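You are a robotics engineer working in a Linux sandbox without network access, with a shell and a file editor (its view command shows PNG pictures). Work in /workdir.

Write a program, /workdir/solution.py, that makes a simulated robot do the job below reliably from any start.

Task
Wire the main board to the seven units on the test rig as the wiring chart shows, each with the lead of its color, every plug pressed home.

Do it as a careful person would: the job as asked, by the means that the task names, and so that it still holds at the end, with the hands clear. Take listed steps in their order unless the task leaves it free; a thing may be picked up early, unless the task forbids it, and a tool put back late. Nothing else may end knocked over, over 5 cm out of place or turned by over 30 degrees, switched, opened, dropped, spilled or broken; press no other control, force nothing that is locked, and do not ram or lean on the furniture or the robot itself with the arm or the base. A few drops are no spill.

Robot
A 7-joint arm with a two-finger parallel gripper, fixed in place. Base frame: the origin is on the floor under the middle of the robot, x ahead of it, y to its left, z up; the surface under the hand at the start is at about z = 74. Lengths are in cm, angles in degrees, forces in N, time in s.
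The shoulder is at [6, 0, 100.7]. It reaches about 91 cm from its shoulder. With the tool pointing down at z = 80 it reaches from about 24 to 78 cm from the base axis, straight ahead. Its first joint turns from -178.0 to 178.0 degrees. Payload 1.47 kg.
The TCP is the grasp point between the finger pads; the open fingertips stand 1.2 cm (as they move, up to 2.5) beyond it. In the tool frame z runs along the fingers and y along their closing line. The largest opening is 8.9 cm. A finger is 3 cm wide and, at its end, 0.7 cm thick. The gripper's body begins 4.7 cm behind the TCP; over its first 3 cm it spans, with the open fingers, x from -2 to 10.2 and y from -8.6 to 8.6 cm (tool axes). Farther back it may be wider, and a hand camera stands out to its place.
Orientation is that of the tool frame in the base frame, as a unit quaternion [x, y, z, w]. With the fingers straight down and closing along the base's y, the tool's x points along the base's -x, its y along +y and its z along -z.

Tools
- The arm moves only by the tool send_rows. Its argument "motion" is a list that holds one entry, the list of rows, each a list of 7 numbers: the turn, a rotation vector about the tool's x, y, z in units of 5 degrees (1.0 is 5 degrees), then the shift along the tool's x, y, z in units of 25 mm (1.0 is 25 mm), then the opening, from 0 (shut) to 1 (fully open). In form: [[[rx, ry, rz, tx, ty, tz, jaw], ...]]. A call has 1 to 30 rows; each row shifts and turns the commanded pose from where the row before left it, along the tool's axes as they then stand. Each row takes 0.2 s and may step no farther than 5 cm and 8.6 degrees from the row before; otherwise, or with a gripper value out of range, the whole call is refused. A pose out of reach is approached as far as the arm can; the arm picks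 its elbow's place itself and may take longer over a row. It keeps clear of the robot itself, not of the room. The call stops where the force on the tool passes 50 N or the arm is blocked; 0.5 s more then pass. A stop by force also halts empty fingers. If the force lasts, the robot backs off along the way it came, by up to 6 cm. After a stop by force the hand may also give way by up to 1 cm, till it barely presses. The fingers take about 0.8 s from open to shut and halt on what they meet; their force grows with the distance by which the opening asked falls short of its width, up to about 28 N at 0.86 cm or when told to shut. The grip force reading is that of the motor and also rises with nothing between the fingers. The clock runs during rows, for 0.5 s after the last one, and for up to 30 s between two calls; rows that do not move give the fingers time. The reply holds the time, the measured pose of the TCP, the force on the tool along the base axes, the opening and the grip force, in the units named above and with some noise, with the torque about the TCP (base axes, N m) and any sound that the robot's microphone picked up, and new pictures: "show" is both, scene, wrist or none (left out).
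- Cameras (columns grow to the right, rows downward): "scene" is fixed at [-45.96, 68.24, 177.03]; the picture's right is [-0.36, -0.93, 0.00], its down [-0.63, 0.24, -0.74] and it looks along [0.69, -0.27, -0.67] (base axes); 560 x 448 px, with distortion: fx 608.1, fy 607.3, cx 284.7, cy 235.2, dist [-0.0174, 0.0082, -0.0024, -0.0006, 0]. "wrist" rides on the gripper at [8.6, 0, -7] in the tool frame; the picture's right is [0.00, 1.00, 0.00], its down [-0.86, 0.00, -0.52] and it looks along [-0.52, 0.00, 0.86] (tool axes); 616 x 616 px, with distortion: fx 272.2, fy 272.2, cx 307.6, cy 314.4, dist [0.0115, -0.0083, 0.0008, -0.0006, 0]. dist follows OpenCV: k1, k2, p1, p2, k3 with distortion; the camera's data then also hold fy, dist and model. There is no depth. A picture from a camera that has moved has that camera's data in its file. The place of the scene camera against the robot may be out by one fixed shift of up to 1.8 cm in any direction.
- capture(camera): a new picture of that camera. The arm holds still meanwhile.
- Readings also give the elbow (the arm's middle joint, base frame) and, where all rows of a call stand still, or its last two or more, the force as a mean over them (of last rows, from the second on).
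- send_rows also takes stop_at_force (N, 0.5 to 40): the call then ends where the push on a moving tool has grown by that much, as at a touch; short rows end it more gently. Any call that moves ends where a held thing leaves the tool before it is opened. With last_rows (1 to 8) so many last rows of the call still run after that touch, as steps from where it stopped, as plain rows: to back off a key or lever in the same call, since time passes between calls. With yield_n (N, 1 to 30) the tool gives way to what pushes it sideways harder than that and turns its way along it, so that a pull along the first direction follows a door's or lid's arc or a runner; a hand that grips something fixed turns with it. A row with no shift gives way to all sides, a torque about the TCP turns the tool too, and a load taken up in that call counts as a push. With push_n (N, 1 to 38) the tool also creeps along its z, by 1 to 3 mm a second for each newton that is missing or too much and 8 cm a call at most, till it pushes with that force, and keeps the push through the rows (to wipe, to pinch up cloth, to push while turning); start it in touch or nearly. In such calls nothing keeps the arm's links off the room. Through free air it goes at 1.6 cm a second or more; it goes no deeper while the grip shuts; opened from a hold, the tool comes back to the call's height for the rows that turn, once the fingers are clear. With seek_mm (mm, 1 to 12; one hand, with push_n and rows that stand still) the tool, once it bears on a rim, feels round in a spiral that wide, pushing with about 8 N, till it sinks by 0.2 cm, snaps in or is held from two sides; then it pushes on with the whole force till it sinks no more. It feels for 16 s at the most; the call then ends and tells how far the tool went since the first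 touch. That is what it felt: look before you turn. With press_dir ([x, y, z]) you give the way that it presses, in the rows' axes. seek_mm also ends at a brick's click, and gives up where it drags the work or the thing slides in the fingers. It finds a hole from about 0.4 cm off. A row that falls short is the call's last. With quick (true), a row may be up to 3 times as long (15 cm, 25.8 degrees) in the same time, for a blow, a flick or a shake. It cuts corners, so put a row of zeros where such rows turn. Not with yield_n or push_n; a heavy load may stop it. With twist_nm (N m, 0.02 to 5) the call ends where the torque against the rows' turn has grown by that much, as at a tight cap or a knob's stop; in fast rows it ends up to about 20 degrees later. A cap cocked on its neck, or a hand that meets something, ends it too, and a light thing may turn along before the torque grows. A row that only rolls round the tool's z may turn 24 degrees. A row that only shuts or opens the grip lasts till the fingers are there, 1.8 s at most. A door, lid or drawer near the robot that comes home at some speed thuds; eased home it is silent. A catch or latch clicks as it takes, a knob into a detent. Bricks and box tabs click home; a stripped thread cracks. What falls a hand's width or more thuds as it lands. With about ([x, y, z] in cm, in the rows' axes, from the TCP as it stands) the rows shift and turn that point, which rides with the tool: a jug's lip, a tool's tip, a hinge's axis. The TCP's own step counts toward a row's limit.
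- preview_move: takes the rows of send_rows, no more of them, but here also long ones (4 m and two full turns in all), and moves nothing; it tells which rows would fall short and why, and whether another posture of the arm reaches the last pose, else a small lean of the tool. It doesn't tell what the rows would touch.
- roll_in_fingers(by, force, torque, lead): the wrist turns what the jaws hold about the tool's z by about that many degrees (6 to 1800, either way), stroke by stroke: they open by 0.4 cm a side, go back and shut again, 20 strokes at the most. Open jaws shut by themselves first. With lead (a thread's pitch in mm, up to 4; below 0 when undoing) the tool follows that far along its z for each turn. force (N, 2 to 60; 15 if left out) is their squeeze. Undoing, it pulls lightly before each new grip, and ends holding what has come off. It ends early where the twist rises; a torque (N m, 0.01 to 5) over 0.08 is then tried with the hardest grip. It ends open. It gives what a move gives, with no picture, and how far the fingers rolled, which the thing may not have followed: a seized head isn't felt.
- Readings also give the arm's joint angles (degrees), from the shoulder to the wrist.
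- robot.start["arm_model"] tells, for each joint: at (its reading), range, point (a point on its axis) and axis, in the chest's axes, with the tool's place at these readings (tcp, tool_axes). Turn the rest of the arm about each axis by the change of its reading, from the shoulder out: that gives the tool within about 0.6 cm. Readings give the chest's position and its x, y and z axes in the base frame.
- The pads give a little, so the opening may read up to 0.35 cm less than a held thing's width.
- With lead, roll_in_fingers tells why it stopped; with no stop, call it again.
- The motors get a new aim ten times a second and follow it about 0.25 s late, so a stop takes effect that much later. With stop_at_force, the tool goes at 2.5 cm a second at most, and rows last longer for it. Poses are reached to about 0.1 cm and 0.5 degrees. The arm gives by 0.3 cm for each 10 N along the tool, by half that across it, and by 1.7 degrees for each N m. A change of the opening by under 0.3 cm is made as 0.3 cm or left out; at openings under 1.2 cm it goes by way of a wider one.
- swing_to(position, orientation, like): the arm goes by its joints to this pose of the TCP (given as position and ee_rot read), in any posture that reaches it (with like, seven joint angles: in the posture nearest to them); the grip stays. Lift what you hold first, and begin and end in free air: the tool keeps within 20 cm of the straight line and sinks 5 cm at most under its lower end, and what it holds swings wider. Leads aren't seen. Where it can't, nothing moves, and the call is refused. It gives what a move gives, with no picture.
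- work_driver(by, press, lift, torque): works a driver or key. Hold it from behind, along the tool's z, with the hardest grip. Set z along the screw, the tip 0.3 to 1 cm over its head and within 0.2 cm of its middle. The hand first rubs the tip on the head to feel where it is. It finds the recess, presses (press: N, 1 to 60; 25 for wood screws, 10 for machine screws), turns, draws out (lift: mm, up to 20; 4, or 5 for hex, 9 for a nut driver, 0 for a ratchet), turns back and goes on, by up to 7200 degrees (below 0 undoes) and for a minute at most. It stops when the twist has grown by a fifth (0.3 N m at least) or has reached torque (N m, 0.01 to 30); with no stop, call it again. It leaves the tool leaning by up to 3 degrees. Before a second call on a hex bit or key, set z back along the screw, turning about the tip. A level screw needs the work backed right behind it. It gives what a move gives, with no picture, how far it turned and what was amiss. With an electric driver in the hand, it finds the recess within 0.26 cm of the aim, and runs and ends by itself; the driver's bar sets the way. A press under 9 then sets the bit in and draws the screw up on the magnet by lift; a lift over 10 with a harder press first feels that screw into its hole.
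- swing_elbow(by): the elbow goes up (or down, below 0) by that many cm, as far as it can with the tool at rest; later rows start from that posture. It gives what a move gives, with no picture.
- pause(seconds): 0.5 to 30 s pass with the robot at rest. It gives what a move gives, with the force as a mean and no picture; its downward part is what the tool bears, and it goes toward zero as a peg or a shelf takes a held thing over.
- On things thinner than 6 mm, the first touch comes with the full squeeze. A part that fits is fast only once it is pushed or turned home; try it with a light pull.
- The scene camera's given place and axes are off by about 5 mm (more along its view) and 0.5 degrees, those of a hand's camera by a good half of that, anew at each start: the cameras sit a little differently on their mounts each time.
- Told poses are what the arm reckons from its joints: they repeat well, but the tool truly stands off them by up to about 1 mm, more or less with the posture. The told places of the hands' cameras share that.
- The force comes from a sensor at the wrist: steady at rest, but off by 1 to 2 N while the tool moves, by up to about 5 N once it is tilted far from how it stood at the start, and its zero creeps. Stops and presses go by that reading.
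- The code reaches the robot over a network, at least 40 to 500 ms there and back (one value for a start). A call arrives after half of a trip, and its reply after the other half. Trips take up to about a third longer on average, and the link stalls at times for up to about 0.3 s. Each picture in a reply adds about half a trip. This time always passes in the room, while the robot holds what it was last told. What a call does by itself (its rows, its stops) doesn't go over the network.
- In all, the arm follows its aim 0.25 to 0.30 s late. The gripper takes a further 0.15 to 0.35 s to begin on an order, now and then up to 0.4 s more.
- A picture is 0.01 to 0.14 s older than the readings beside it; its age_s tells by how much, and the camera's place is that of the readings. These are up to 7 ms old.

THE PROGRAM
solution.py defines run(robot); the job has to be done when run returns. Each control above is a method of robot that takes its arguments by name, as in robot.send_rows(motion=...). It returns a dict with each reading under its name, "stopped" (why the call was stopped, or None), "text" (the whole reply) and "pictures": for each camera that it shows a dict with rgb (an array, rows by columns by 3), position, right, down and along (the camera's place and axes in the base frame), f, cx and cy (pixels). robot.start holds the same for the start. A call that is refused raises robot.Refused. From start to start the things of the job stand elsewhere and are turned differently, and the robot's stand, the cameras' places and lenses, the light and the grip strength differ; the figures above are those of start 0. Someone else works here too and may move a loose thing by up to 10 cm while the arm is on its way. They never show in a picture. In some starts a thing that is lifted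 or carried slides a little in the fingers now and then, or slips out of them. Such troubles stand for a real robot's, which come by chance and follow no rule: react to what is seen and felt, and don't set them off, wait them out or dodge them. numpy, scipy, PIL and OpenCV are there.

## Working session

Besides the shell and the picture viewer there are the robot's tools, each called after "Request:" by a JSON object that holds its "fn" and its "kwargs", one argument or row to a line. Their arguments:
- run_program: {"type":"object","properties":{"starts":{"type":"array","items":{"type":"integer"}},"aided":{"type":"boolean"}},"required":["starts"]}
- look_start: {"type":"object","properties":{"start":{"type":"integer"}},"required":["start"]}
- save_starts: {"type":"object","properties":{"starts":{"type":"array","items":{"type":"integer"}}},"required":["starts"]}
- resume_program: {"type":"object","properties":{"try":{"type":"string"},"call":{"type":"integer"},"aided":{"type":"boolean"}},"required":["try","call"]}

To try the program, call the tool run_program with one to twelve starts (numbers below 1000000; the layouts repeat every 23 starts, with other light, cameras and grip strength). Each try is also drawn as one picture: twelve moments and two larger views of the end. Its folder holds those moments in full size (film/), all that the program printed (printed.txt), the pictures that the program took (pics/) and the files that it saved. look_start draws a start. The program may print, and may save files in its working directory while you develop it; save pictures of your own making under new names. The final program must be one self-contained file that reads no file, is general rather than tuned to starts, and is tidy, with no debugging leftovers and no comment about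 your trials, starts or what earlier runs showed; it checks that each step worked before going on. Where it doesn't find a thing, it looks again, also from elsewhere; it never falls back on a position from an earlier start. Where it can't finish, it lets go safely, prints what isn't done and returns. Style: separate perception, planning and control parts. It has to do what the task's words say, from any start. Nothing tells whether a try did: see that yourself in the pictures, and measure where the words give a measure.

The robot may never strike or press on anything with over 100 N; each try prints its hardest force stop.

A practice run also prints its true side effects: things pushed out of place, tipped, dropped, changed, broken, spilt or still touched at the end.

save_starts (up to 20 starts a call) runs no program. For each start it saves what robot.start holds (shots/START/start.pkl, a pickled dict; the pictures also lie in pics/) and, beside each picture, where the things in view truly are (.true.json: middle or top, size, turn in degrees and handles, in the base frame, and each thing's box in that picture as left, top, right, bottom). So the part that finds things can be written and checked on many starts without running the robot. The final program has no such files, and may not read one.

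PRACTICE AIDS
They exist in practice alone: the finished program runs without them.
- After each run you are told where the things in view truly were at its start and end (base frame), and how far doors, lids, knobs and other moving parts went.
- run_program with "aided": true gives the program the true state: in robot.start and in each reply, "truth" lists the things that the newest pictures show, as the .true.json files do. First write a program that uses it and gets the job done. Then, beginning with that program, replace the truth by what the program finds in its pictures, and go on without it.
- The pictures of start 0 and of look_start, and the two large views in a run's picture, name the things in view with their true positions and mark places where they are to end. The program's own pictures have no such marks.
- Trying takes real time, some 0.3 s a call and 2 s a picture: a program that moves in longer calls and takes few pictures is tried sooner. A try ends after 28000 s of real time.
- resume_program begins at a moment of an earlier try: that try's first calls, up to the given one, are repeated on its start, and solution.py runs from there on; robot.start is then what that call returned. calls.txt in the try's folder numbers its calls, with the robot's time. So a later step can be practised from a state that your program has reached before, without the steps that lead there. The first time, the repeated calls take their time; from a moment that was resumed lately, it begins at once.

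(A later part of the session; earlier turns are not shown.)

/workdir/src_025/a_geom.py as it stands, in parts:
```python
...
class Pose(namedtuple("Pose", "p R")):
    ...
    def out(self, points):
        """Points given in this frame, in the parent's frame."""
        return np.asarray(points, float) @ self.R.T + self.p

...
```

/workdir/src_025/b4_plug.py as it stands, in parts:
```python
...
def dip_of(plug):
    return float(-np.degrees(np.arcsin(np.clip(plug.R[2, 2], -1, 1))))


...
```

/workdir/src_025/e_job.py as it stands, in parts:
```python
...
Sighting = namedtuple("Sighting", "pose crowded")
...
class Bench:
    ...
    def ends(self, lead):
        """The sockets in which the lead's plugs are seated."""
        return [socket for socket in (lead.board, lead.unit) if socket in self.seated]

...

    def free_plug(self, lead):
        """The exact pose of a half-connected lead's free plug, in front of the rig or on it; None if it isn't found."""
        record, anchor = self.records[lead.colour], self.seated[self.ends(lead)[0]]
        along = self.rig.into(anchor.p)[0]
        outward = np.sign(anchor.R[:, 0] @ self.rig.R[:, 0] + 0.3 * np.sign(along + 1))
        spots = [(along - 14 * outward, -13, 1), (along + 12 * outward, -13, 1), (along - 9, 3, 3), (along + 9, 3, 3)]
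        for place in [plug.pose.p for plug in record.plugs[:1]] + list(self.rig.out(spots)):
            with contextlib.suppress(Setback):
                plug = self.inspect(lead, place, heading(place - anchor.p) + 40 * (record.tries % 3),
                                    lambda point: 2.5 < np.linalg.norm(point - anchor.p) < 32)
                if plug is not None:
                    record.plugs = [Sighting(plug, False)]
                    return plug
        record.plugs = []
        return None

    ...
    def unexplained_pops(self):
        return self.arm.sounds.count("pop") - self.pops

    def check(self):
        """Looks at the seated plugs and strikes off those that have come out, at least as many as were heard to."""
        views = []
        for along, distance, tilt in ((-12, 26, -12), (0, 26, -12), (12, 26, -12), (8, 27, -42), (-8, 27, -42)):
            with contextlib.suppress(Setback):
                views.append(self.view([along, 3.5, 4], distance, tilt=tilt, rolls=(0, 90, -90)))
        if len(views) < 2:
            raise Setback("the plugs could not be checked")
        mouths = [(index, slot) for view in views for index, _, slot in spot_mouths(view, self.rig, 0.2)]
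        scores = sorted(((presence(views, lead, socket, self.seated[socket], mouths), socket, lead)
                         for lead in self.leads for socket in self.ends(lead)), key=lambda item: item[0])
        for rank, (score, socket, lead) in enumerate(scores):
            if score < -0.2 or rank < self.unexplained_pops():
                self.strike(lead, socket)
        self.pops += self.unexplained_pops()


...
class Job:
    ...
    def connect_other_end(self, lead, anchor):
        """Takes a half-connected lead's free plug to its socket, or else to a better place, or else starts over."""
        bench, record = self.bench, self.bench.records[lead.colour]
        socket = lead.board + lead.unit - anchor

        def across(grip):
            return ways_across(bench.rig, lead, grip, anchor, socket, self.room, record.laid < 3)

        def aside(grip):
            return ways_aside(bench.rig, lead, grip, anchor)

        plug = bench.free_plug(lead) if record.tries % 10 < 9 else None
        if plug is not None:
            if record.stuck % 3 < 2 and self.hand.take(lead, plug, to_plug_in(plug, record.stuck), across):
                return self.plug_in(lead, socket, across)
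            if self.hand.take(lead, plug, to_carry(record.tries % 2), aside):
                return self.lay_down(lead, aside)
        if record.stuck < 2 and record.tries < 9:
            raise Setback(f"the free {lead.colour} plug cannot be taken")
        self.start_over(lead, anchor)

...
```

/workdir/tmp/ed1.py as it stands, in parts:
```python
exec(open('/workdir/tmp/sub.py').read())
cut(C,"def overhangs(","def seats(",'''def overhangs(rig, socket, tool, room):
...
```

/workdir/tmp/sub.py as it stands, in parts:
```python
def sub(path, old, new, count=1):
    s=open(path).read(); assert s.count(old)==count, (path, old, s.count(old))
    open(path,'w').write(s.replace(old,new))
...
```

```bash
cd /workdir && sed -n 56,130p runs/025_start15/log.txt | cut -c1-420; cat tmp/ev.py
```

```text
[322 598s]   HOME off [-0.   -0.06 -0.02]
[330 615s] scan (36, 6) red:(26,-7)(22,21)
[330 615s] == connect_board red
[334 622s]   inspect red [22.5 21.   0.7] [94. -0.  0.] h 0.0 
[340 632s]   grasped lean 56 w 1.4 open 3.0 tipx 0.06 width 1.41 N 27.6 
[345 649s]   carried side 180 w 1.41 
[372 690s]    press -0.25/0 -0.39/3 -0.51/5 -0.69/7 -0.85/10 -0.89/13 -0.92/18 -0.98/21 -1.26/20r-4 -1.47/20r-4 -1.72/18r-4 -1.73/24 -1.78/30r-4 -1.62/21r+8 -1.43/18r+6 -1.63/19 -1.64/26 -1.63/20r+5 -1.49/18r+5 -1.65/23
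[373 690s] SETBACK press the plug has given way in the fingers w 1.41 q [-65.  26.  66. 131. -61.  56. -48.]
[384 716s] scan (36, 6) red:(28,-0)(22,19)b0.1
[384 716s] == connect_board red
[386 717s] scan (36, 6) red:(28,-0)(22,19)b0.1
[390 725s]   inspect red [28.  -0.2  1.1] [ -9.  18. 179.] h 0.0 
[399 739s]   grasped lean 59 w 1.4 open 3.0 tipx -1.03 width 1.44 N 28.2 
[405 761s]   carried side 180 w 1.44 
[421 786s]    press 1.08/2 0.90/4 0.79/8 0.65/9 0.56/13 0.16/8snap 0.14/13 0.11/19 0.09/23
[421 786s]   HOME off [ 0.01  0.06 -0.12]
[426 798s] == connect_other_end red
[432 807s]   inspect red [ 4.2 -8.4  0.9] [171.  11.  -1.] h 0.0 
[440 822s] SETBACK grasp the red plug is not where it was w 2.19 q [  67.  -64. -111.  115.  -25.   64. -107.]
[442 825s] == connect_other_end red
[448 833s]   inspect red [  7.3 -10.3   1. ] [-150.   -0.  139.] h 0.0 
[456 849s]   grasped lean 53 w 1.4 open 3.0 tipx -0.12 width 1.47 N 27.9 
[458 854s]   carried side -90 w 1.44 
[473 878s]    press -0.24/0 -0.34/4 -0.50/5 -0.64/8 -0.67/13 -0.73/15 -0.83/20 -0.97/22
[474 878s] SETBACK press the arm was stopped: stopped in row 3: the force on the tool passed its limit at 50 N (the readings are from after the stop); the commanded pose is now the measured one w 1.41 q [ -79.   37.   70.  140. -123.   24.  -86.]
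[475 879s]   >  heard pop F [0.0, 0.7, 1.6] w 1.41
[499 924s] check reJ 0.8 puJ 0.6 puU 0.7 yeJ 0.7 yeU 0.2 whJ 0.5 whU 0.4 grJ 0.8 grU 0.8 | out [0, 6, 7, 8, 10, 12]
[499 924s] == connect_other_end red
[506 940s]   inspect red [ 5.5 -8.5  0.7] [-168.   -0.    0.] h 0.0 
[513 955s]   FELT [ 7.4 -8.6  4. ] [-0.01 -0.07  0.71] [-1.  -0.8  2.4]
[513 955s] SETBACK grasp something is in the way of the red plug w 2.28 q [-100.   56.   59.  106.  -16.   72. -140.]
[515 957s] == connect_other_end red
[521 966s]   inspect red [ 5.2 -8.   0.7] [-174.   -0.    0.] h 0.0 
[521 966s]   no grip
[521 966s]   no grip
[521 966s] == start_over red
[533 994s]   clasp moved [ 0.01 -0.01  0.01] [-0.1 -0.   0.1] [-0.6, 0.8, 1.5]
[533 994s]   took seated red 1 lean 50 w 1.4 open 2.7 tipx -0.46 side 270 width 1.41
[533 994s] == lay_down red
[534 1001s]   >  heard pop F [1.1, 0.5, 0.6] w 1.41
[538 1012s]   carried side 0 w 1.41 
[541 1018s] == connect_other_end yellow
[556 1035s]   inspect yellow NONE [ 14. -13.   1.]
[558 1040s]   swing [ -4. -48. -72. 127. -99.  -8.  27.] off 18.0 None
[577 1073s]   inspect yellow NONE [-12. -13.   1.]
[595 1111s]   inspect yellow NONE [-9.  3.  3.]
[611 1139s]   inspect yellow NONE [9. 3. 3.]
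[611 1139s] SETBACK connect_other_end the free yellow plug cannot be taken w 3.0 q [  53.  -37. -123.  128. -131.  -32.   81.]
[613 1143s] == connect_other_end yellow
[626 1160s]   inspect yellow NONE [ 14. -13.   1.]
[643 1183s]   inspect yellow NONE [-12. -13.   1.]
[664 1234s]   inspect yellow NONE [-9.  3.  3.]
[680 1261s]   inspect yellow NONE [9. 3. 3.]
[680 1261s] SETBACK connect_other_end the free yellow plug cannot be taken w 3.0 q [-41.  -7. -15. 170. -46. -37.  14.]
[682 1265s] == connect_other_end yellow
[698 1288s]   inspect yellow NONE [ 14. -13.   1.]
[718 1321s]   inspect yellow NONE [-12. -13.   1.]
[739 1368s]   inspect yellow NONE [-9.  3.  3.]
[754 1401s]   inspect yellow NONE [9. 3. 3.]
[754 1401s] == start_over yellow
[766 1423s]   clasp moved [-0.04  0.08  0.01] [-0.   0.4  0.3] [-0.3, 0.7, 0.8]
[766 1423s]   took seated yellow 3 lean 50 w 1.4 open 2.7 tipx -0.41 side -90 width 1.92
[766 1423s] == lay_down yellow
[767 1427s]   > stopped in row 18: the held thing left the tool; the commanded pose is now the measured one heard pop, pop, thud F [1.2, 0.4, 0.0] w 0.0
[767 1427s] SETBACK carry the arm was stopped: stopped in row 18: the held thing left the tool; the commanded pose is now the measured one w 0.0 q [ -4.  39. -36.  35.   9. 132. 147.]
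[768 1428s]   SHORT  can: row 2 (row 2: the arm is stretched; short by 0.8 cm and 0.0 degrees)
joints allow a turn about the tool's z of: [30.0, -340.0]
chest p
[784 1451s] check puJ 0.7 puU 0.6 whJ 0.6 whU 0.6 grJ 0.5 grU 0.5 | out [0, 1, 3, 5, 6, 7, 8, 10, 12]
[784 1451s] == connect_other_end green
[801 1473s]   inspect green NONE [ 33. -13.   1.]
[812 1494s]   inspect green [ 7.2 -0.   5.1] [  48.   87. -127.] h 2.8 
[819 1506s]   FELT [ 6.9 -2.   7.8] [0.07 0.08 0.87] [-0.8  0.   0.9]
[819 1506s] SETBACK grasp something is in the way of the green plug w 2.79 q [ -12.   28.  -43.  133.  -82.  -42. -132.]
[823 1516s] == connect_other_end green
import re,sys,glob
for run in sys.argv[1:]:
    out=[];cur='';np_=0;last=None;rock=''
    for l in open(f'/workdir/runs/{run}/log.txt'):
        if not l.startswith('[') or '] ' not in l: continue
        n=l[1:].split()[0]; t=l.split('] ',1)[1].strip(); e=None
        if t.startswith('== '):
            _,k,c=t.split()
            if k.startswith('connect'): cur=c[:2]+('A' if 'board' in k else 'B'); np_=0; side=''; rock=''
            else: e={'lay_down':'lay','start_over':'OVER'}[k]
        elif t.startswith('grasped'): lean=t.split()[2]
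        elif t.startswith('carried'): side=f'{lean}/{(int(t.split()[2])+180)%360-180}'
        elif t.startswith('press'): np_+=1; rock='r'*t.count('r-4')
        elif t.startswith('HOME'): out.append(f'{cur}:{side}'+(f'x{np_}' if np_>1 else '')+rock)
        elif t.startswith('IN'): e=f'IN({side},x{np_})'
        elif t.startswith('SETBACK'): e='!'+re.sub(r'.*(not found|squarely|in the way|left the tool|not where|no way on|not go|slipped|limit at \d+|short|no grip|no pose|can be taken|cannot be taken).*',r'\1',t).replace(' ','_')[:20]
        elif t.startswith('>') and ('heard pop' in t or 'thud' in t): e=re.search(r'heard ([a-z, ]+) F',t)[1].replace(' ','').upper()
        elif t.startswith('HOOK'): e='HOOK'
        elif t.startswith('no grip'): e='nogrip'
        elif t.startswith('SHORT'): e='SHORT'
        elif t.startswith('preview'): e='pv'
        elif t.startswith('took'): e='P'+t.split()[3]; cur=''
        elif 'NONE' in t: e='none'
        if e and (cur,e)!=last: out.append(f'{n}.{cur}{e}')
        if e: last=(cur,e)
    print(run[4:],' '.join(out))
```

```bash
cd /workdir && for r in runs/01[5-9]_* runs/02*; do if grep -q "heard.*pop\|[0-9]pop" $r/log.txt 2>/dev/null; then echo "## $r"; grep -n "heard.*pop\|[0-9]pop\|] check\|start_over" $r/log.txt | cut -c1-260 | head -8; fi; done 2>/dev/null | head -90
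```

```text
## runs/015_start0
45:[215 401s]   >  heard pop F [-0.2, 0.0, 0.3] w 2.59
46:[233 429s] check puJ q0.7 h0.17(0.1/5) puU q-0.3 h-0.18 yeJ q0.5 h0.04(0.0/3) yeU q0.1 h0.11(0.0/3) whJ q0.1 h-0.05(0.0/3) | proud [2] out [0, 1, 5, 6, 7, 8, 9, 11, 12, 13]
53:[245 452s] == start_over purple
56:[252 469s]   > stopped in row 8: the held thing left the tool; the commanded pose is now the measured one heard pop, thud F [-0.1, 0.2, -0.5] w 0.0
59:[268 498s] check yeJ q0.4 h-0.08(0.0/3) yeU q0.3 h0.14(0.0/3) whJ q0.2 h0.32(0.2/5) | proud [4] out [0, 1, 2, 5, 6, 7, 8, 9, 11, 12, 13]
67:[300 608s] == start_over white
70:[307 643s]   >  heard pop F [0.2, 0.2, -0.3] w 1.8
72:[328 682s] check yeJ q0.7 h0.17(0.0/3) yeU q0.4 h0.08(0.0/3) | proud [3] out [0, 1, 2, 4, 5, 6, 7, 8, 9, 11, 12, 13]
## runs/015_start1
37:[168 316s]   >  heard pop F [0.2, 0.1, 0.5] w 2.19
38:[183 339s] check puJ q0.8 h0.03(0.1/4) puU q0.6 h0.20(0.0/2) yeJ q0.8 h0.01(0.0/3) yeU q-0.1 h0.03 | proud [11] out [0, 1, 4, 5, 6, 7, 8, 9, 10, 12, 13]
126:[730 1304s] == start_over green
129:[736 1326s]   >  heard pop F [0.5, 0.6, 1.1] w 1.2
131:[757 1366s] check puJ q0.7 h0.02(0.1/2) puU q0.8 h0.18(0.0/2) yeJ q0.8 h0.05(0.0/2) yeU q-0.3 h-0.01 whJ q0.2 h-0.01(0.0/1) whU q0.2 h0.18(0.1/3) | proud [11, 9] out [0, 1, 5, 6, 7, 8, 10, 12, 13]
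138:[794 1438s] == start_over yellow
142:[801 1463s]   >  heard pop F [0.6, 0.4, 1.2] w 1.41
144:[822 1504s] check puJ q0.7 h-0.02(0.1/3) puU q0.9 h-0.02(0.0/2) whJ q0.2 h-0.08(0.0/2) whU q0.2 h0.17(0.1/3) | proud [9] out [0, 1, 3, 5, 6, 7, 8, 10, 12, 13]
## runs/015_start10
74:[420 784s]   >  heard pop F [0.2, 0.2, -0.3] w 2.6
75:[434 806s] check puJ q0.8 h0.09(0.1/3) puU q-0.2 h0.02 yeJ q0.9 h0.02(0.0/3) yeU q0.2 h-0.00(0.0/3) whJ q0.1 h-0.01(0.0/0) whU q0.5 h0.09(0.0/3) grJ q0.8 h0.07 grU q0.9 h-0.03 | proud [] out [0, 1, 6, 7, 8, 11, 12]
147:[835 1545s] check blJ q0.9 h0.04(0.0/1) blU q0.6 h-0.07(0.0/2) reJ q0.9 h0.09(0.0/3) reU q0.9 h-0.09(0.0/1) puJ q0.7 h0.11(0.1/4) puU q0.6 h0.06(0.1/4) yeJ q0.8 h-0.00(0.0/1) yeU q0.1 h0.07(0.0/3) whJ q0.2 h-0.04(0.0/1) whU q0.3 h0.13(0.0/1) grJ q0.8 h0.06
## runs/015_start4
119:[643 1162s] == start_over orange
122:[649 1187s]   >  heard pop F [-0.8, 0.2, -0.7] w 1.44
124:[671 1226s] check blJ q0.8 h0.03(0.0/3) blU q0.8 h-0.14(0.0/1) reJ q0.8 h0.04(0.0/3) reU q0.6 h-0.15(0.0/3) puJ q0.8 h0.04(0.0/2) puU q0.5 h-0.04(0.0/1) yeJ q0.8 h-0.02(0.0/0) yeU q0.5 h0.02(0.0/2) whJ q0.2 h-0.05(0.0/3) whU q0.4 h-0.04(0.0/1) grJ q0.8 h0.
171:[846 1532s] check blJ q0.8 h-0.02(0.0/3) blU q0.8 h-0.18(0.0/1) reJ q0.8 h0.00(0.0/3) reU q0.5 h-0.20(0.0/3) puJ q0.7 h0.02(0.0/2) puU q0.5 h0.00(0.0/1) yeJ q0.8 h-0.04(0.0/0) yeU q0.5 h-0.01(0.0/2) whJ q0.2 h-0.09(0.0/3) whU q0.4 h-0.07(0.0/1) grJ q0.8 h0
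## runs/015_start8
49:[266 452s]   >  heard pop F [0.2, 0.0, 0.2] w 2.6
50:[284 480s] check puJ q0.7 h-0.11(0.2/4) puU q-0.3 h-0.22 yeJ q0.5 h-0.28(0.0/0) yeU q0.2 h-0.28(0.0/1) whJ q0.1 h-0.43(0.0/0) | proud [] out [0, 1, 5, 6, 7, 8, 9, 11, 12, 13]
55:[293 498s] == start_over purple
58:[300 518s]   >  heard pop F [0.2, -0.3, 0.1] w 1.8
60:[321 551s] check yeJ q0.7 h-0.23(0.0/0) yeU q0.4 h-0.28(0.0/1) whJ q0.2 h-0.33(0.0/0) | proud [] out [0, 1, 2, 5, 6, 7, 8, 9, 11, 12, 13]
65:[327 563s] == start_over white
68:[333 602s]   >  heard pop F [0.3, 0.0, 0.1] w 1.8
71:[353 638s] check yeJ q0.8 h-0.26(0.0/0) yeU q0.5 h-0.25(0.0/1) | proud [] out [0, 1, 2, 4, 5, 6, 7, 8, 9, 11, 12, 13]
## runs/019_start1
117:[631 1302s] check blJ q0.8 h-0.03(0.0/1) blU q0.8 h-0.07(0.0/3) reJ q0.9 h0.03(0.0/3) reU q0.7 h-0.25(0.0/2) puJ q0.8 h0.02(0.1/2) puU q0.3 h-0.28(0.1/4) yeJ q0.8 h0.01(0.0/1) yeU q0.1 h0.08(0.0/2) whJ q0.2 h-0.06(0.0/2) whU q0.2 h0.16(0.1/3) grJ q0.8 h0.0
143:[714 1458s]   >  heard pop F [0.8, 0.9, 1.4] w 2.19
152:[773 1570s] check blJ q0.8 h-0.02(0.0/1) blU q0.8 h-0.08(0.0/3) reJ q0.8 h0.01(0.0/1) reU q0.6 h-0.27(0.0/2) puJ q0.8 h0.07(0.0/3) puU q0.3 h-0.22(0.1/4) yeJ q0.7 h0.02(0.0/1) yeU q0.1 h0.17(0.0/1) whJ q0.2 h0.22(0.3/8) whU q-0.2 h-0.08 grJ q0.8 h0.06 grU 
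## runs/019_start10
171:[872 1733s] == start_over green
175:[885 1763s]   >  heard pop F [-0.2, -0.2, -0.5] w 1.2
177:[905 1805s] check blJ q0.9 h0.08(0.0/3) blU q0.6 h-0.06(0.0/2) reJ q0.7 h0.01(0.0/1) reU q0.7 h0.07(0.0/2) puJ q0.6 h0.11(0.0/1) puU q0.6 h0.04(0.0/2) whJ q0.3 h-0.01(0.0/2) whU q0.5 h0.07(0.0/3) | proud [] out [3, 5, 6, 10, 12, 13]
## runs/019_start5
108:[581 1005s]   >  heard pop, thud F [0.3, 0.4, 0.7] w 1.8
109:[598 1032s] check reJ q0.9 h0.04(0.0/2) reU q0.8 h-0.02(0.0/4) puJ q0.7 h0.02(0.0/0) puU q0.7 h0.05(0.1/4) yeJ q0.8 h0.30(0.3/4) yeU q-0.4 h0.03 whJ q0.3 h-0.06(0.0/2) whU q0.5 h-0.05(0.0/0) grJ q0.7 h0.05 | proud [3] out [0, 6, 8, 10, 12, 13]
129:[807 1359s] == start_over yellow
133:[820 1392s]   >  heard pop, pop, pop, pop, pop F [0.0, 0.0, -0.4] w 1.4
135:[840 1424s] check reJ q0.8 h0.08(0.0/2) reU q0.8 h-0.02(0.0/4) puJ q-0.3 h-0.29 puU q-0.3 h-0.02 whJ q0.2 h-1.09 whU q-0.1 h-0.04 grJ q0.8 h0.02 | proud [] out [0, 2, 3, 4, 6, 8, 9, 10, 11, 12, 13]
147:[899 1531s] == start_over green
151:[909 1555s]   >  heard pop F [0.1, 0.7, 0.2] w 1.8
153:[930 1592s] check reJ q0.9 h0.03(0.0/2) reU q0.8 h0.00(0.0/4) | proud [] out [0, 2, 3, 4, 5, 6, 8, 9, 10, 11, 12, 13]
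## runs/020_start5
62:[266 484s] == start_over green
66:[277 512s]   >  heard pop F [0.2, 0.2, 0.1] w 1.8
87:[361 680s]   >  heard pop F [-0.2, -0.1, 0.1] w 1.8
## runs/020_start8
24:[108 216s]   >  heard pop, thud F [0.2, 0.1, 0.5] w 2.6
## runs/021_start0
90:[585 1112s]   >  heard pop F [0.8, 0.8, 0.0] w 2.21
92:[604 1147s] check reJ q0.6 h0.10(0.0/3) puJ q0.6 h0.18(0.1/6) puU q0.5 h0.03(0.1/3) yeJ q0.8 h0.00(0.0/3) yeU q0.1 h0.26(0.0/4) whJ q0.2 h0.08(0.1/5) whU q0.0 h-0.21 grJ q0.6 h0.13 grU q0.8 h-0.10 | proud [] out [0, 6, 7, 8, 9, 12]
## runs/021_start11
110:[635 1160s] check blJ q0.9 h-0.02(0.0/1) blU q0.6 h-0.11(0.0/2) reJ q0.9 h0.01(0.0/2) reU q0.8 h-0.02(0.0/3) puJ q0.8 h0.01(0.0/2) puU q0.6 h-0.01(0.1/5) yeJ q0.9 h-0.12(0.0/2) yeU q0.4 h-0.07(0.0/1) whJ q0.3 h0.00(0.1/6) whU q0.3 h0.19(0.2/3) grJ q0.8 h0.
113:[648 1197s]   >  heard pop F [0.3, -0.1, -0.6] w 1.2
116:[689 1267s] check blJ q0.9 h-0.02(0.0/1) blU q0.5 h-0.10(0.0/2) reJ q0.9 h-0.01(0.0/2) reU q0.8 h-0.04(0.0/3) puJ q0.8 h0.02(0.0/1) puU q0.6 h-0.00(0.1/5) yeJ q0.9 h-0.11(0.0/2) yeU q0.2 h-0.06(0.0/1) whJ q0.3 h0.11(0.1/7) whU q0.5 h0.09(0.0/3) grJ q0.7 h0
## runs/021_start2
145:[999 1700s]   >  heard pop F [-1.5, 0.7, 0.0] w 2.18
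146:[1012 1715s] check blJ q0.9 h0.06(0.0/4) blU q0.8 h0.11(0.0/3) reJ q0.9 h0.07(0.0/3) reU q0.9 h-0.04(0.0/3) puJ q0.8 h0.13(0.1/4) puU q0.6 h0.07(0.0/2) yeJ q0.9 h0.13(0.1/3) yeU q-0.2 h0.05 whJ q0.4 h-0.05(0.0/2) whU q0.6 h0.03(0.0/1) grJ q0.7 h0.12 grU q0
169:[1235 2060s] == start_over yellow
173:[1248 2088s]   >  heard pop, pop F [-1.3, 1.0, -0.9] w 1.4
## runs/021_start5
63:[345 590s] == start_over purple
67:[357 619s]   >  heard pop F [0.1, -0.2, 0.0] w 1.8
69:[378 652s] check grJ q0.8 h0.08 grU q0.9 h-0.13 | proud [] out [0, 1, 2, 3, 4, 6, 7, 8, 9, 10, 11, 12]
162:[953 1681s] check blJ q0.8 h0.12(0.0/2) blU q0.8 h0.01(0.0/4) reJ q0.9 h0.12(0.0/1) reU q0.8 h0.04(0.0/3) puJ q0.6 h0.05(0.1/4) puU q0.3 h0.14(0.0/0) yeJ q0.8 h0.07(0.0/3) yeU q0.5 h0.37(0.3/3) whJ q0.2 h0.11(0.1/5) whU q0.5 h0.14(0.1/4) grJ q0.8 h0.11 grU
165:[965 1706s]   >  heard pop F [0.2, -0.1, 0.2] w 1.4
176:[1124 1945s] check blJ q0.8 h0.10(0.0/2) blU q0.8 h-0.05(0.0/4) reJ q0.9 h0.09(0.0/1) reU q0.8 h0.00(0.0/3) puJ q0.7 h0.06(0.1/4) puU q0.6 h0.05(0.0/1) yeJ q0.9 h0.02(0.0/3) yeU q0.1 h0.48(0.5/38) whJ q0.2 h0.06(0.1/5) whU q0.4 h0.10(0.1/4) grJ q0.9 h0.07 
179:[1154 1993s] check blJ q0.8 h0.10(0.0/2) blU q0.8 h-0.04(0.0/4) reJ q0.9 h0.09(0.0/1) reU q0.8 h0.00(0.0/3) puJ q0.6 h0.03(0.1/4) puU q0.4 h0.10(0.0/1) yeJ q0.8 h0.02(0.0/2) yeU q0.3 h0.33(0.3/51) whJ q0.2 h0.06(0.1/5) whU q0.4 h0.09(0.1/4) grJ q0.8 h0.06 
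182:[1180 2034s] check blJ q0.8 h0.11(0.0/2) blU q0.8 h-0.02(0.0/4) reJ q0.9 h0.12(0.0/1) reU q0.8 h0.04(0.0/3) puJ q0.7 h0.07(0.1/4) puU q0.5 h0.19(0.0/1) yeJ q0.8 h0.06(0.0/2) yeU q0.3 h0.16(0.3/50) whJ q0.2 h0.08(0.1/4) whU q0.4 h0.13(0.1/4) grJ q0.8 h0.09 
## runs/021_start6
130:[822 1412s] check blJ q0.8 h-0.00(0.0/4) blU q0.7 h0.00(0.0/3) reJ q0.8 h-0.02(0.0/2) reU q0.7 h-0.20(0.0/3) puJ q0.8 h0.19(0.3/6) puU q0.7 h-0.04(0.1/2) yeJ q0.8 h-0.03(0.0/1) yeU q0.3 h0.07(0.1/5) whJ q0.1 h-0.21(0.0/2) whU q0.3 h-0.29(0.0/0) grJ q0.8 h0
133:[835 1437s]   >  heard pop F [-0.1, 0.2, -0.6] w 1.2
137:[879 1506s] check blJ q0.8 h0.03(0.0/4) blU q0.7 h0.03(0.0/3) reJ q0.8 h0.01(0.0/2) reU q0.7 h-0.18(0.0/3) puJ q0.8 h0.01(0.0/0) puU q0.7 h-0.00(0.1/2) yeJ q0.8 h-0.02(0.0/1) yeU q0.3 h0.22(0.1/5) whJ q0.1 h-0.18(0.0/2) whU q0.4 h-0.29(0.0/0) grJ q0.8 h0.0
140:[891 1530s]   >  heard pop F [0.2, 0.2, -0.5] w 1.4
143:[937 1602s] check blJ q0.8 h-0.01(0.0/4) blU q0.7 h0.02(0.0/3) reJ q0.9 h-0.03(0.0/2) reU q0.7 h-0.20(0.0/3) puJ q0.9 h0.17(0.2/13) puU q0.7 h-0.12(0.1/3) yeJ q0.8 h-0.07(0.0/1) yeU q0.3 h0.19(0.2/4) whJ q0.1 h-0.17(0.0/2) whU q0.3 h-0.22(0.0/1) grJ q0.8 h
146:[949 1627s]   >  heard pop F [-0.3, 0.3, -0.2] w 1.4
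151:[982 1686s]   >  heard pop F [-0.4, 0.7, -0.8] w 1.2
154:[1019 1748s] check blJ q0.8 h0.03(0.0/4) blU q0.7 h0.01(0.0/3) reJ q0.8 h-0.00(0.0/2) reU q0.7 h-0.18(0.0/3) puJ q0.8 h-0.06(0.0/0) puU q0.7 h-0.12(0.1/4) yeJ q0.8 h-0.03(0.0/2) yeU q0.3 h0.12(0.0/2) whJ q0.1 h-0.18(0.0/1) whU q0.4 h-0.17(0.0/1) grJ q0.8 h
## runs/021_start7
```

```bash
cd /workdir && sed -n 126,176p runs/025_start15/log.txt | cut -c1-200; ls runs/025_start15/v8[0-4]*; cat tmp/s1.py; cat tmp/new_a.txt | cut -c1-60
```

```text
[801 1473s]   inspect green NONE [ 33. -13.   1.]
[812 1494s]   inspect green [ 7.2 -0.   5.1] [  48.   87. -127.] h 2.8 
[819 1506s]   FELT [ 6.9 -2.   7.8] [0.07 0.08 0.87] [-0.8  0.   0.9]
[819 1506s] SETBACK grasp something is in the way of the green plug w 2.79 q [ -12.   28.  -43.  133.  -82.  -42. -132.]
[823 1516s] == connect_other_end green
[832 1531s]   inspect green [7. 0. 5.] [102.  85. -77.] h 2.7 
[838 1539s]   FELT [ 7.  -2.   7.4] [-0.06  0.02  0.76] [-0.7 -1.1  1.1]
[838 1539s] SETBACK grasp something is in the way of the green plug w 2.79 q [-24.  12.  -9. 137.  81.  20.  73.]
[842 1549s] == connect_other_end green
[860 1577s]   inspect green NONE [7. 0. 5.]
[875 1600s]   inspect green NONE [ 33. -13.   1.]
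[877 1602s] REFUSED swing_to it found no way there; nothing moved [ 41. -89. -78. 116.  71.  15. -46.]
[887 1619s]   inspect green [ 6.9 -0.   4.9] [144.  86. 138.] h 2.7 
[891 1628s]   FELT [ 7.3 -1.8  7.3] [-0.03 -0.06  0.64] [ 0.19 -1.3   2.4 ]
[891 1628s] SETBACK grasp something is in the way of the green plug w 2.79 q [  62.  -57. -104.  146.   25.  -10.   85.]
[896 1642s] == connect_other_end green
[914 1670s]   inspect green [ 6.9 -0.1  5.1] [90. 84. 87.] h 2.9 
[918 1679s]   FELT [ 7.  -1.6  7.7] [ 0.01 -0.05  0.8 ] [-0.  -0.4  1.7]
[918 1679s] SETBACK grasp something is in the way of the green plug w 2.79 q [  81.  -25. -115.  142.   36.    1.   99.]
[922 1688s] == connect_other_end green
[939 1716s]   inspect green NONE [ 7. -0.  5.]
[953 1736s]   inspect green NONE [ 33. -13.   1.]
[955 1741s]   swing [-151.   87.  116.  136.   59.    4. -117.] off 42.0 None
[970 1768s]   inspect green [ 6.9 -0.2  5.2] [135.  87. 138.] h 3.0 
[974 1778s]   FELT [ 7.  -2.   7.5] [ 0.08 -0.04  0.4 ] [-0.7 -0.9  1. ]
[974 1778s] SETBACK grasp something is in the way of the green plug w 2.79 q [-45.  12.  13. 137.  67.  15.  87.]
[978 1787s] == connect_other_end green
[995 1814s]   inspect green NONE [ 7. -0.  5.]
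[1011 1839s]   inspect green NONE [ 33. -13.   1.]
[1031 1875s]   inspect green NONE [  7. -13.   1.]
[1041 1898s]   inspect green [ 6.9 -0.2  5.1] [129.  87. -58.] h 2.8 
[1045 1907s]   FELT [ 7.2 -1.8  7.2] [ 0.03 -0.04  0.49] [ 0.1 -0.7  1.5]
[1045 1907s] SETBACK grasp something is in the way of the green plug w 2.79 q [ -3.  19. -42. 139. 107.  51.  40.]
[1050 1920s] == connect_other_end green
[1055 1929s]   inspect green [ 7.  -0.1  5.2] [62. 83. 68.] h 3.0 
[1062 1940s]   FELT [ 6.7 -2.1  7.8] [-0.02  0.03  0.84] [-0.91 -1.4   1.8 ]
[1062 1940s] SETBACK grasp something is in the way of the green plug w 2.79 q [ -32.   21.  -21.  135.  -84.  -29. -134.]
[1066 1949s] == connect_other_end green
[1075 1966s]   inspect green [ 7.  -0.1  5.1] [75. 83. 75.] h 2.9 
[1079 1974s]   FELT [ 7.  -2.   7.6] [-0.01 -0.06  0.81] [-0.6 -1.2  1.6]
[1079 1974s] SETBACK grasp something is in the way of the green plug w 2.79 q [ 15.  16. -47. 136.  79.  24.  80.]
[1083 1983s] == connect_other_end green
[1099 2010s]   inspect green NONE [ 7. -0.  5.]
[1115 2034s]   inspect green NONE [ 33. -13.   1.]
[1130 2058s]   inspect green [ 6.9 -0.1  5.2] [118.  87. 115.] h 2.9 
[1134 2067s]   FELT [ 7.1 -1.9  7.4] [-0.01 -0.07  0.57] [ 0.3 -0.8  1.8]
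[1134 2067s] SETBACK grasp something is in the way of the green plug w 2.79 q [  62.  -57. -105.  149.   19.  -17.   91.]
[1139 2080s] == connect_other_end green
[1139 2080s] == start_over green
[1139 2080s] SETBACK take_seated the arm finds no grip on the seated green plug w 2.79 q [ -7. -50. -51. 156.  14.  30. 110.]
[1141 2084s] == connect_other_end green
runs/025_start15/v801.pkl
runs/025_start15/v806.pkl
runs/025_start15/v808.pkl
runs/025_start15/v810.pkl
runs/025_start15/v812.pkl
runs/025_start15/v818.pkl
runs/025_start15/v826.pkl
runs/025_start15/v828.pkl
runs/025_start15/v830.pkl
runs/025_start15/v832.pkl
runs/025_start15/v837.pkl
runs/025_start15/v845.pkl
runs/025_start15/v847.pkl
exec(open('/workdir/tmp/t10.py').read())
import sys
out=sys.argv[1]; cols=int(sys.argv[2]); sc=float(sys.argv[3]); L=[]
for a in sys.argv[4:]:
    run,ns=a.split(':')
    for n in ns.split(','):
        V=vs(run); n=int(n); n=V[n] if n<0 else max(k for k in V if k<=n)
        im=cv2.resize(loadv(run,n).rgb[...,::-1].copy(),None,fx=sc,fy=sc,interpolation=cv2.INTER_AREA if sc<1 else cv2.INTER_CUBIC)
        cv2.putText(im,f'{run[-7:]} {n}',(3,14),0,0.5,(0,255,255),1); L.append(im)
while len(L)%cols: L.append(L[0]*0)
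cv2.imwrite(out,np.vstack([np.hstack(L[i:i+cols]) for i in range(0,len(L),cols)]))
0 seated 14 sim 1011 real 26 swings 44 q4 167 whiA:68/0 whiB
1 seated 14 sim 1008 real 25 swings 48 q4 157 whiA:62/0 whiB
```

```bash
cd /workdir && python tmp/s1.py tmp/a.png 3 0.8 025_start15:810,812,818,837,890,917
```

```text
(no output)
```

View /workdir/tmp/a.png

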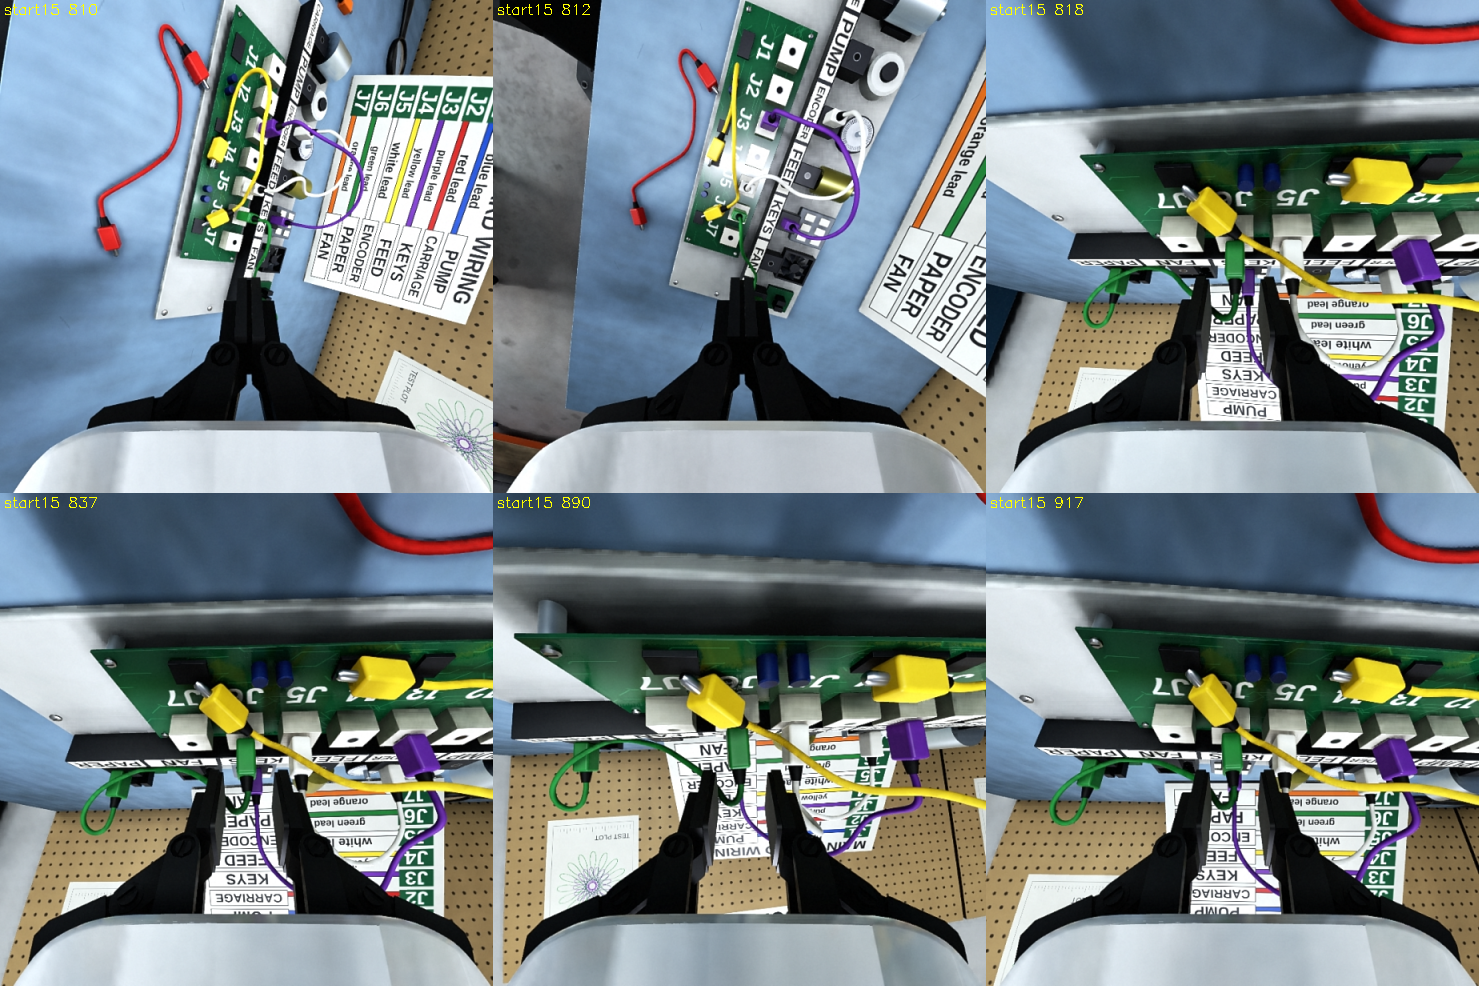

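```bash
cd /workdir && cat tmp/sub.py && python - <<'EOF'
exec(open('/workdir/tmp/sub.py').read())
sub(E,'''    def free_plug(self, lead):
        """The exact pose of a half-connected lead's free plug, in front of the rig or on it; None if it isn't found."""
        record, anchor = self.records[lead.colour], self.seated[self.ends(lead)[0]]
''','''    def free_plug(self, lead, socket):
        """The exact pose of the other plug of a lead that is seated in this socket; None if it isn't found."""
        record, anchor = self.records[lead.colour], self.seated[socket]
''')
sub(E,"plug = bench.free_plug(lead) if","plug = bench.free_plug(lead, anchor) if")
sub(E,'''    def check(self):
        """Looks at the seated plugs and strikes off those that have come out, at least as many as were heard to."""
''','''    def astray(self, lead, socket):
        """Whether the plug of a connected lead that should be in this socket is found anywhere but home."""
        seat = self.seated[socket]
        self.records[lead.colour].plugs = [Sighting(seat, False)]
        plug = self.free_plug(lead, lead.board + lead.unit - socket)
        return plug is not None and (np.linalg.norm(plug.p - seat.p) > 0.6 or dip_of(plug) < 70)

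    def check(self):
        """Looks at the seated plugs and strikes off those that have come out.

        If more were heard to pop than are seen to be missing, those that show least clearly are searched for."""
''')
sub(E,'''            if score < -0.2 or rank < self.unexplained_pops():
''','''            doubtful = rank < self.unexplained_pops() and score < 0.45 and len(self.ends(lead)) == 2
            if score < -0.2 or (doubtful and self.astray(lead, socket)):
''')
EOF
grep -h "] check" runs/02[2-5]*/log.txt | grep -o "[a-z][a-z][JU] -[0-9.]*\|[a-z][a-z][JU] 0\.[01]" | sort | uniq -c; cat tmp/new_a.txt | cut -c1-60
```

```text
def sub(path, old, new, count=1):
    s=open(path).read(); assert s.count(old)==count, (path, old, s.count(old))
    open(path,'w').write(s.replace(old,new))
def cut(path, first, upto, new=''):
    s=open(path).read(); a=s.index(first); b=s.index(upto,a); open(path,'w').write(s[:a]+new+s[b:])
E='/workdir/src/e_job.py'; D='/workdir/src/d_arm.py'; C='/workdir/src/c_plan.py'; K='/workdir/src/c_kin.py'; B4='/workdir/src/b4_plug.py'
      1 orJ -4.2
      2 puJ -5.1
      1 whU 0.1
0 seated 14 sim 1011 real 26 swings 44 q4 167 whiA:68/0 whiB
1 seated 14 sim 1008 real 25 swings 48 q4 157 whiA:62/0 whiB
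2 seated 14 sim 1026 real 25 swings 52 q4 159 whiA:68/0 whiB
```

```bash
cd /workdir && python tmp/ev.py $(ls runs | grep "^025") | cut -c1-700; grep -h "scan" runs/025_start17/log.txt | head -12 | cut -c1-250
```

```text
start12 whA:67/0 whB:56/-180 111.grATHUD 111.grA!left_the_tool grA:65/0 grB:56/-180 207.puA!SETBACK_connect_boar puA:59/-180 puB:59/-90 yeA:68/-90 yeB:62/-90x3 reA:68/-180 reB:53/-90 blA:62/-180 blB:52/-90r orA:68/0 orB:54/-90r
start13 whA:68/0x5 whB:53/-180 grA:68/0 grB:56/-180 puA:68/-180 puB:52/-90 yeA:62/-60 yeB:61/-90 reA:68/-180 reB:54/-90 blA:68/-180 blB:52/-90 orA:68/0 orB:58/-90
start14 whA:68/0x2 whB:55/-180 grA:68/0 grB:55/-180 184.puAlay puA:68/-180 241.puBnogrip 250.puBlay 261.puBnogrip 270.puBlay puB:65/0 yeA:56/-60 yeB:59/-90 reA:68/-180 reB:62/-90r blA:68/-180 blB:50/-90 orA:68/0 orB:60/-90
start15 whA:62/0 whB:54/-180 grA:68/0 grB:55/-180 puA:68/-180 puB:52/-90 yeA:62/-120 yeB:62/-90 373.reA!SETBACK_press_the_pl reA:59/-180 440.reB!not_where 474.reB!limit_at_50 475.reBPOP 513.reB!in_the_way 521.reBnogrip 521.reBOVER 533.P1 533.lay 534.POP 556.yeBnone 611.yeB!cannot_be_taken 626.yeBnone 680.yeB!cannot_be_taken 698.yeBnone 754.yeBOVER 766.P3 766.lay 767.POP,POP,THUD 767.!left_the_tool 768.SHORT 801.grBnone 819.grB!in_the_way 860.grBnone 891.grB!in_the_way 939.grBnone 974.grB!in_the_way 995.grBnone 1045.grB!in_the_way 1099.grBnone 1134.grB!in_the_way 1139.grBOVER 1139.grB!no_grip 1154.grB!in_the_way 1173.grBnone 1207.grB!in_the_way reA:62/-180
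start16 31.whAlay whA:62/0 whB:54/-180 grA:68/0 grB:56/-180 puA:68/-180 puB:59/-90 yeA:67/-90 yeB:61/-90 reA:68/-180 reB:54/-90r blA:67/-180 500.blB!in_the_way blB:51/-90 557.orA!no_way_on orA:53/0 orB:59/-90
start17 33.whA!SETBACK_connect_boar 75.whAlay whA:50/0x5 whB:59/-90 grA:68/0 grB:57/-180 287.puA!can_be_taken 305.puAnogrip 305.puA!can_be_taken 317.puAnogrip 317.puA!can_be_taken 329.puAnogrip 329.puA!can_be_taken 341.puAnogrip 341.puA!can_be_taken yeA:56/-180 yeB:60/-90r reA:68/-180 reB:54/-90 blA:68/-180 blB:51/-90 orA:68/0 orB:67/-90 716.puAnogrip 716.puA!can_be_taken
start18 23.whAnogrip whA:50/0 whB:58/-90 118.grA!squarely grA:53/0 grB:57/-180 211.puAlay puA:68/-180 269.puBnogrip 279.puBlay 290.puBnogrip 299.puBlay 321.puB!short puB:53/-90 yeA:62/-120 yeB:61/-90 reA:68/-180 reB:52/-90 520.reBHOOK blA:68/-180 blB:48/-90 orA:68/0 orB:61/-90
start19 whA:62/0 whB:56/-180 grA:68/0 grB:59/-180 170.puA!can_be_taken 212.yeAlay yeA:68/-180 yeB:60/-90 reA:50/-180 reB:61/-90r blA:68/-180 blB:52/-90r orA:68/0 orB:56/-90rrrr 558.puA!can_be_taken
start20 whA:68/0 whB:56/-180 grA:68/0 grB:56/-180 puA:68/-180 puB:60/-90 yeA:62/-120 yeB:63/-90r 352.reATHUD 352.reA!left_the_tool reA:53/-180x2 reB:52/-90r blA:68/-180x2r blB:48/-90 orA:68/0x2 631.orBIN(55/-90,x1) orB:55/-90x2rrrr
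start21 32.whA!left_the_tool whA:53/0 whB:54/-180 grA:68/0 grB:59/-180 puA:68/-180 241.puB!no_way_on puB:59/-90 yeA:62/-120 yeB:61/-90r reA:68/-180 reB:51/-90 blA:68/-180 blB:51/-90 orA:68/0 orB:59/-90
start22 31.whAlay whA:50/0 whB:58/-90r grA:68/0 grB:56/-180 199.puA!can_be_taken yeA:50/-180 yeB:61/-90r reA:68/-180r reB:51/-90 blA:68/-180x8r blB:52/-90 orA:68/0 orB:57/-90r
start75 30.whAlay whA:62/0 whB:53/-180 grA:68/0x3 grB:56/-180 puA:68/-180x2 puB:58/-90 yeA:62/-60 yeB:62/-90 reA:68/-180 reB:52/-90 blA:68/-180 blB:50/-90 orA:68/0 orB:66/-90rrrr
[15 30s] scan (36, 6) red:(32,23)(30,-6) purple:(44,-13)(40,15) yellow:(25,-17)(27,12)
[19 38s] scan (-36, 6) blue:(-37,11)(-40,-17) white:(-23,21)(-26,-8) green:(-47,-4)(-36,22) orange:(-34,-9)(-32,20)
[38 75s] scan (-36, 6) blue:(-40,-17)(-37,11) white:(-22,21)(-26,-8) green:(-47,-4)(-36,22) orange:(-34,-9)(-32,19)
[40 78s] scan (-36, 6) blue:(-40,-17)(-37,11) white:(-22,21)(-26,-8) green:(-47,-4)(-36,22) orange:(-34,-9)(-32,20)
[58 110s] scan (-36, 6) blue:(-40,-17)(-37,11) white:(-23,21)(-26,-8) green:(-47,-4)(-36,22) orange:(-34,-9)(-32,20)
[60 113s] scan (-36, 6) blue:(-40,-17)(-37,11) white:(-23,21)(-26,-8) green:(-47,-4)(-36,22) orange:(-34,-9)(-32,20)
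[86 178s] scan (-36, 6) blue:(-40,-17)(-37,11) white:(-15,-12)(13,-14) green:(-47,-4)(-36,22) orange:(-34,-9)(-32,19)
[88 183s] scan (0, -10) yellow:(27,12)(25,-17) white:(13,-13)(-15,-12)
[287 594s] scan (-36, 6) blue:(-37,11)(-40,-17) orange:(-32,20)(-34,-9)
[290 603s] scan (36, 6) red:(32,23)(30,-6) purple:(40,15) yellow:(25,-17)(27,12)
[292 605s] scan (44, 24) red:(32,23)(30,-6) purple:(40,15) yellow:(27,12)(25,-17)
[294 610s] scan (0, -10) yellow:(25,-17)(27,12)
```

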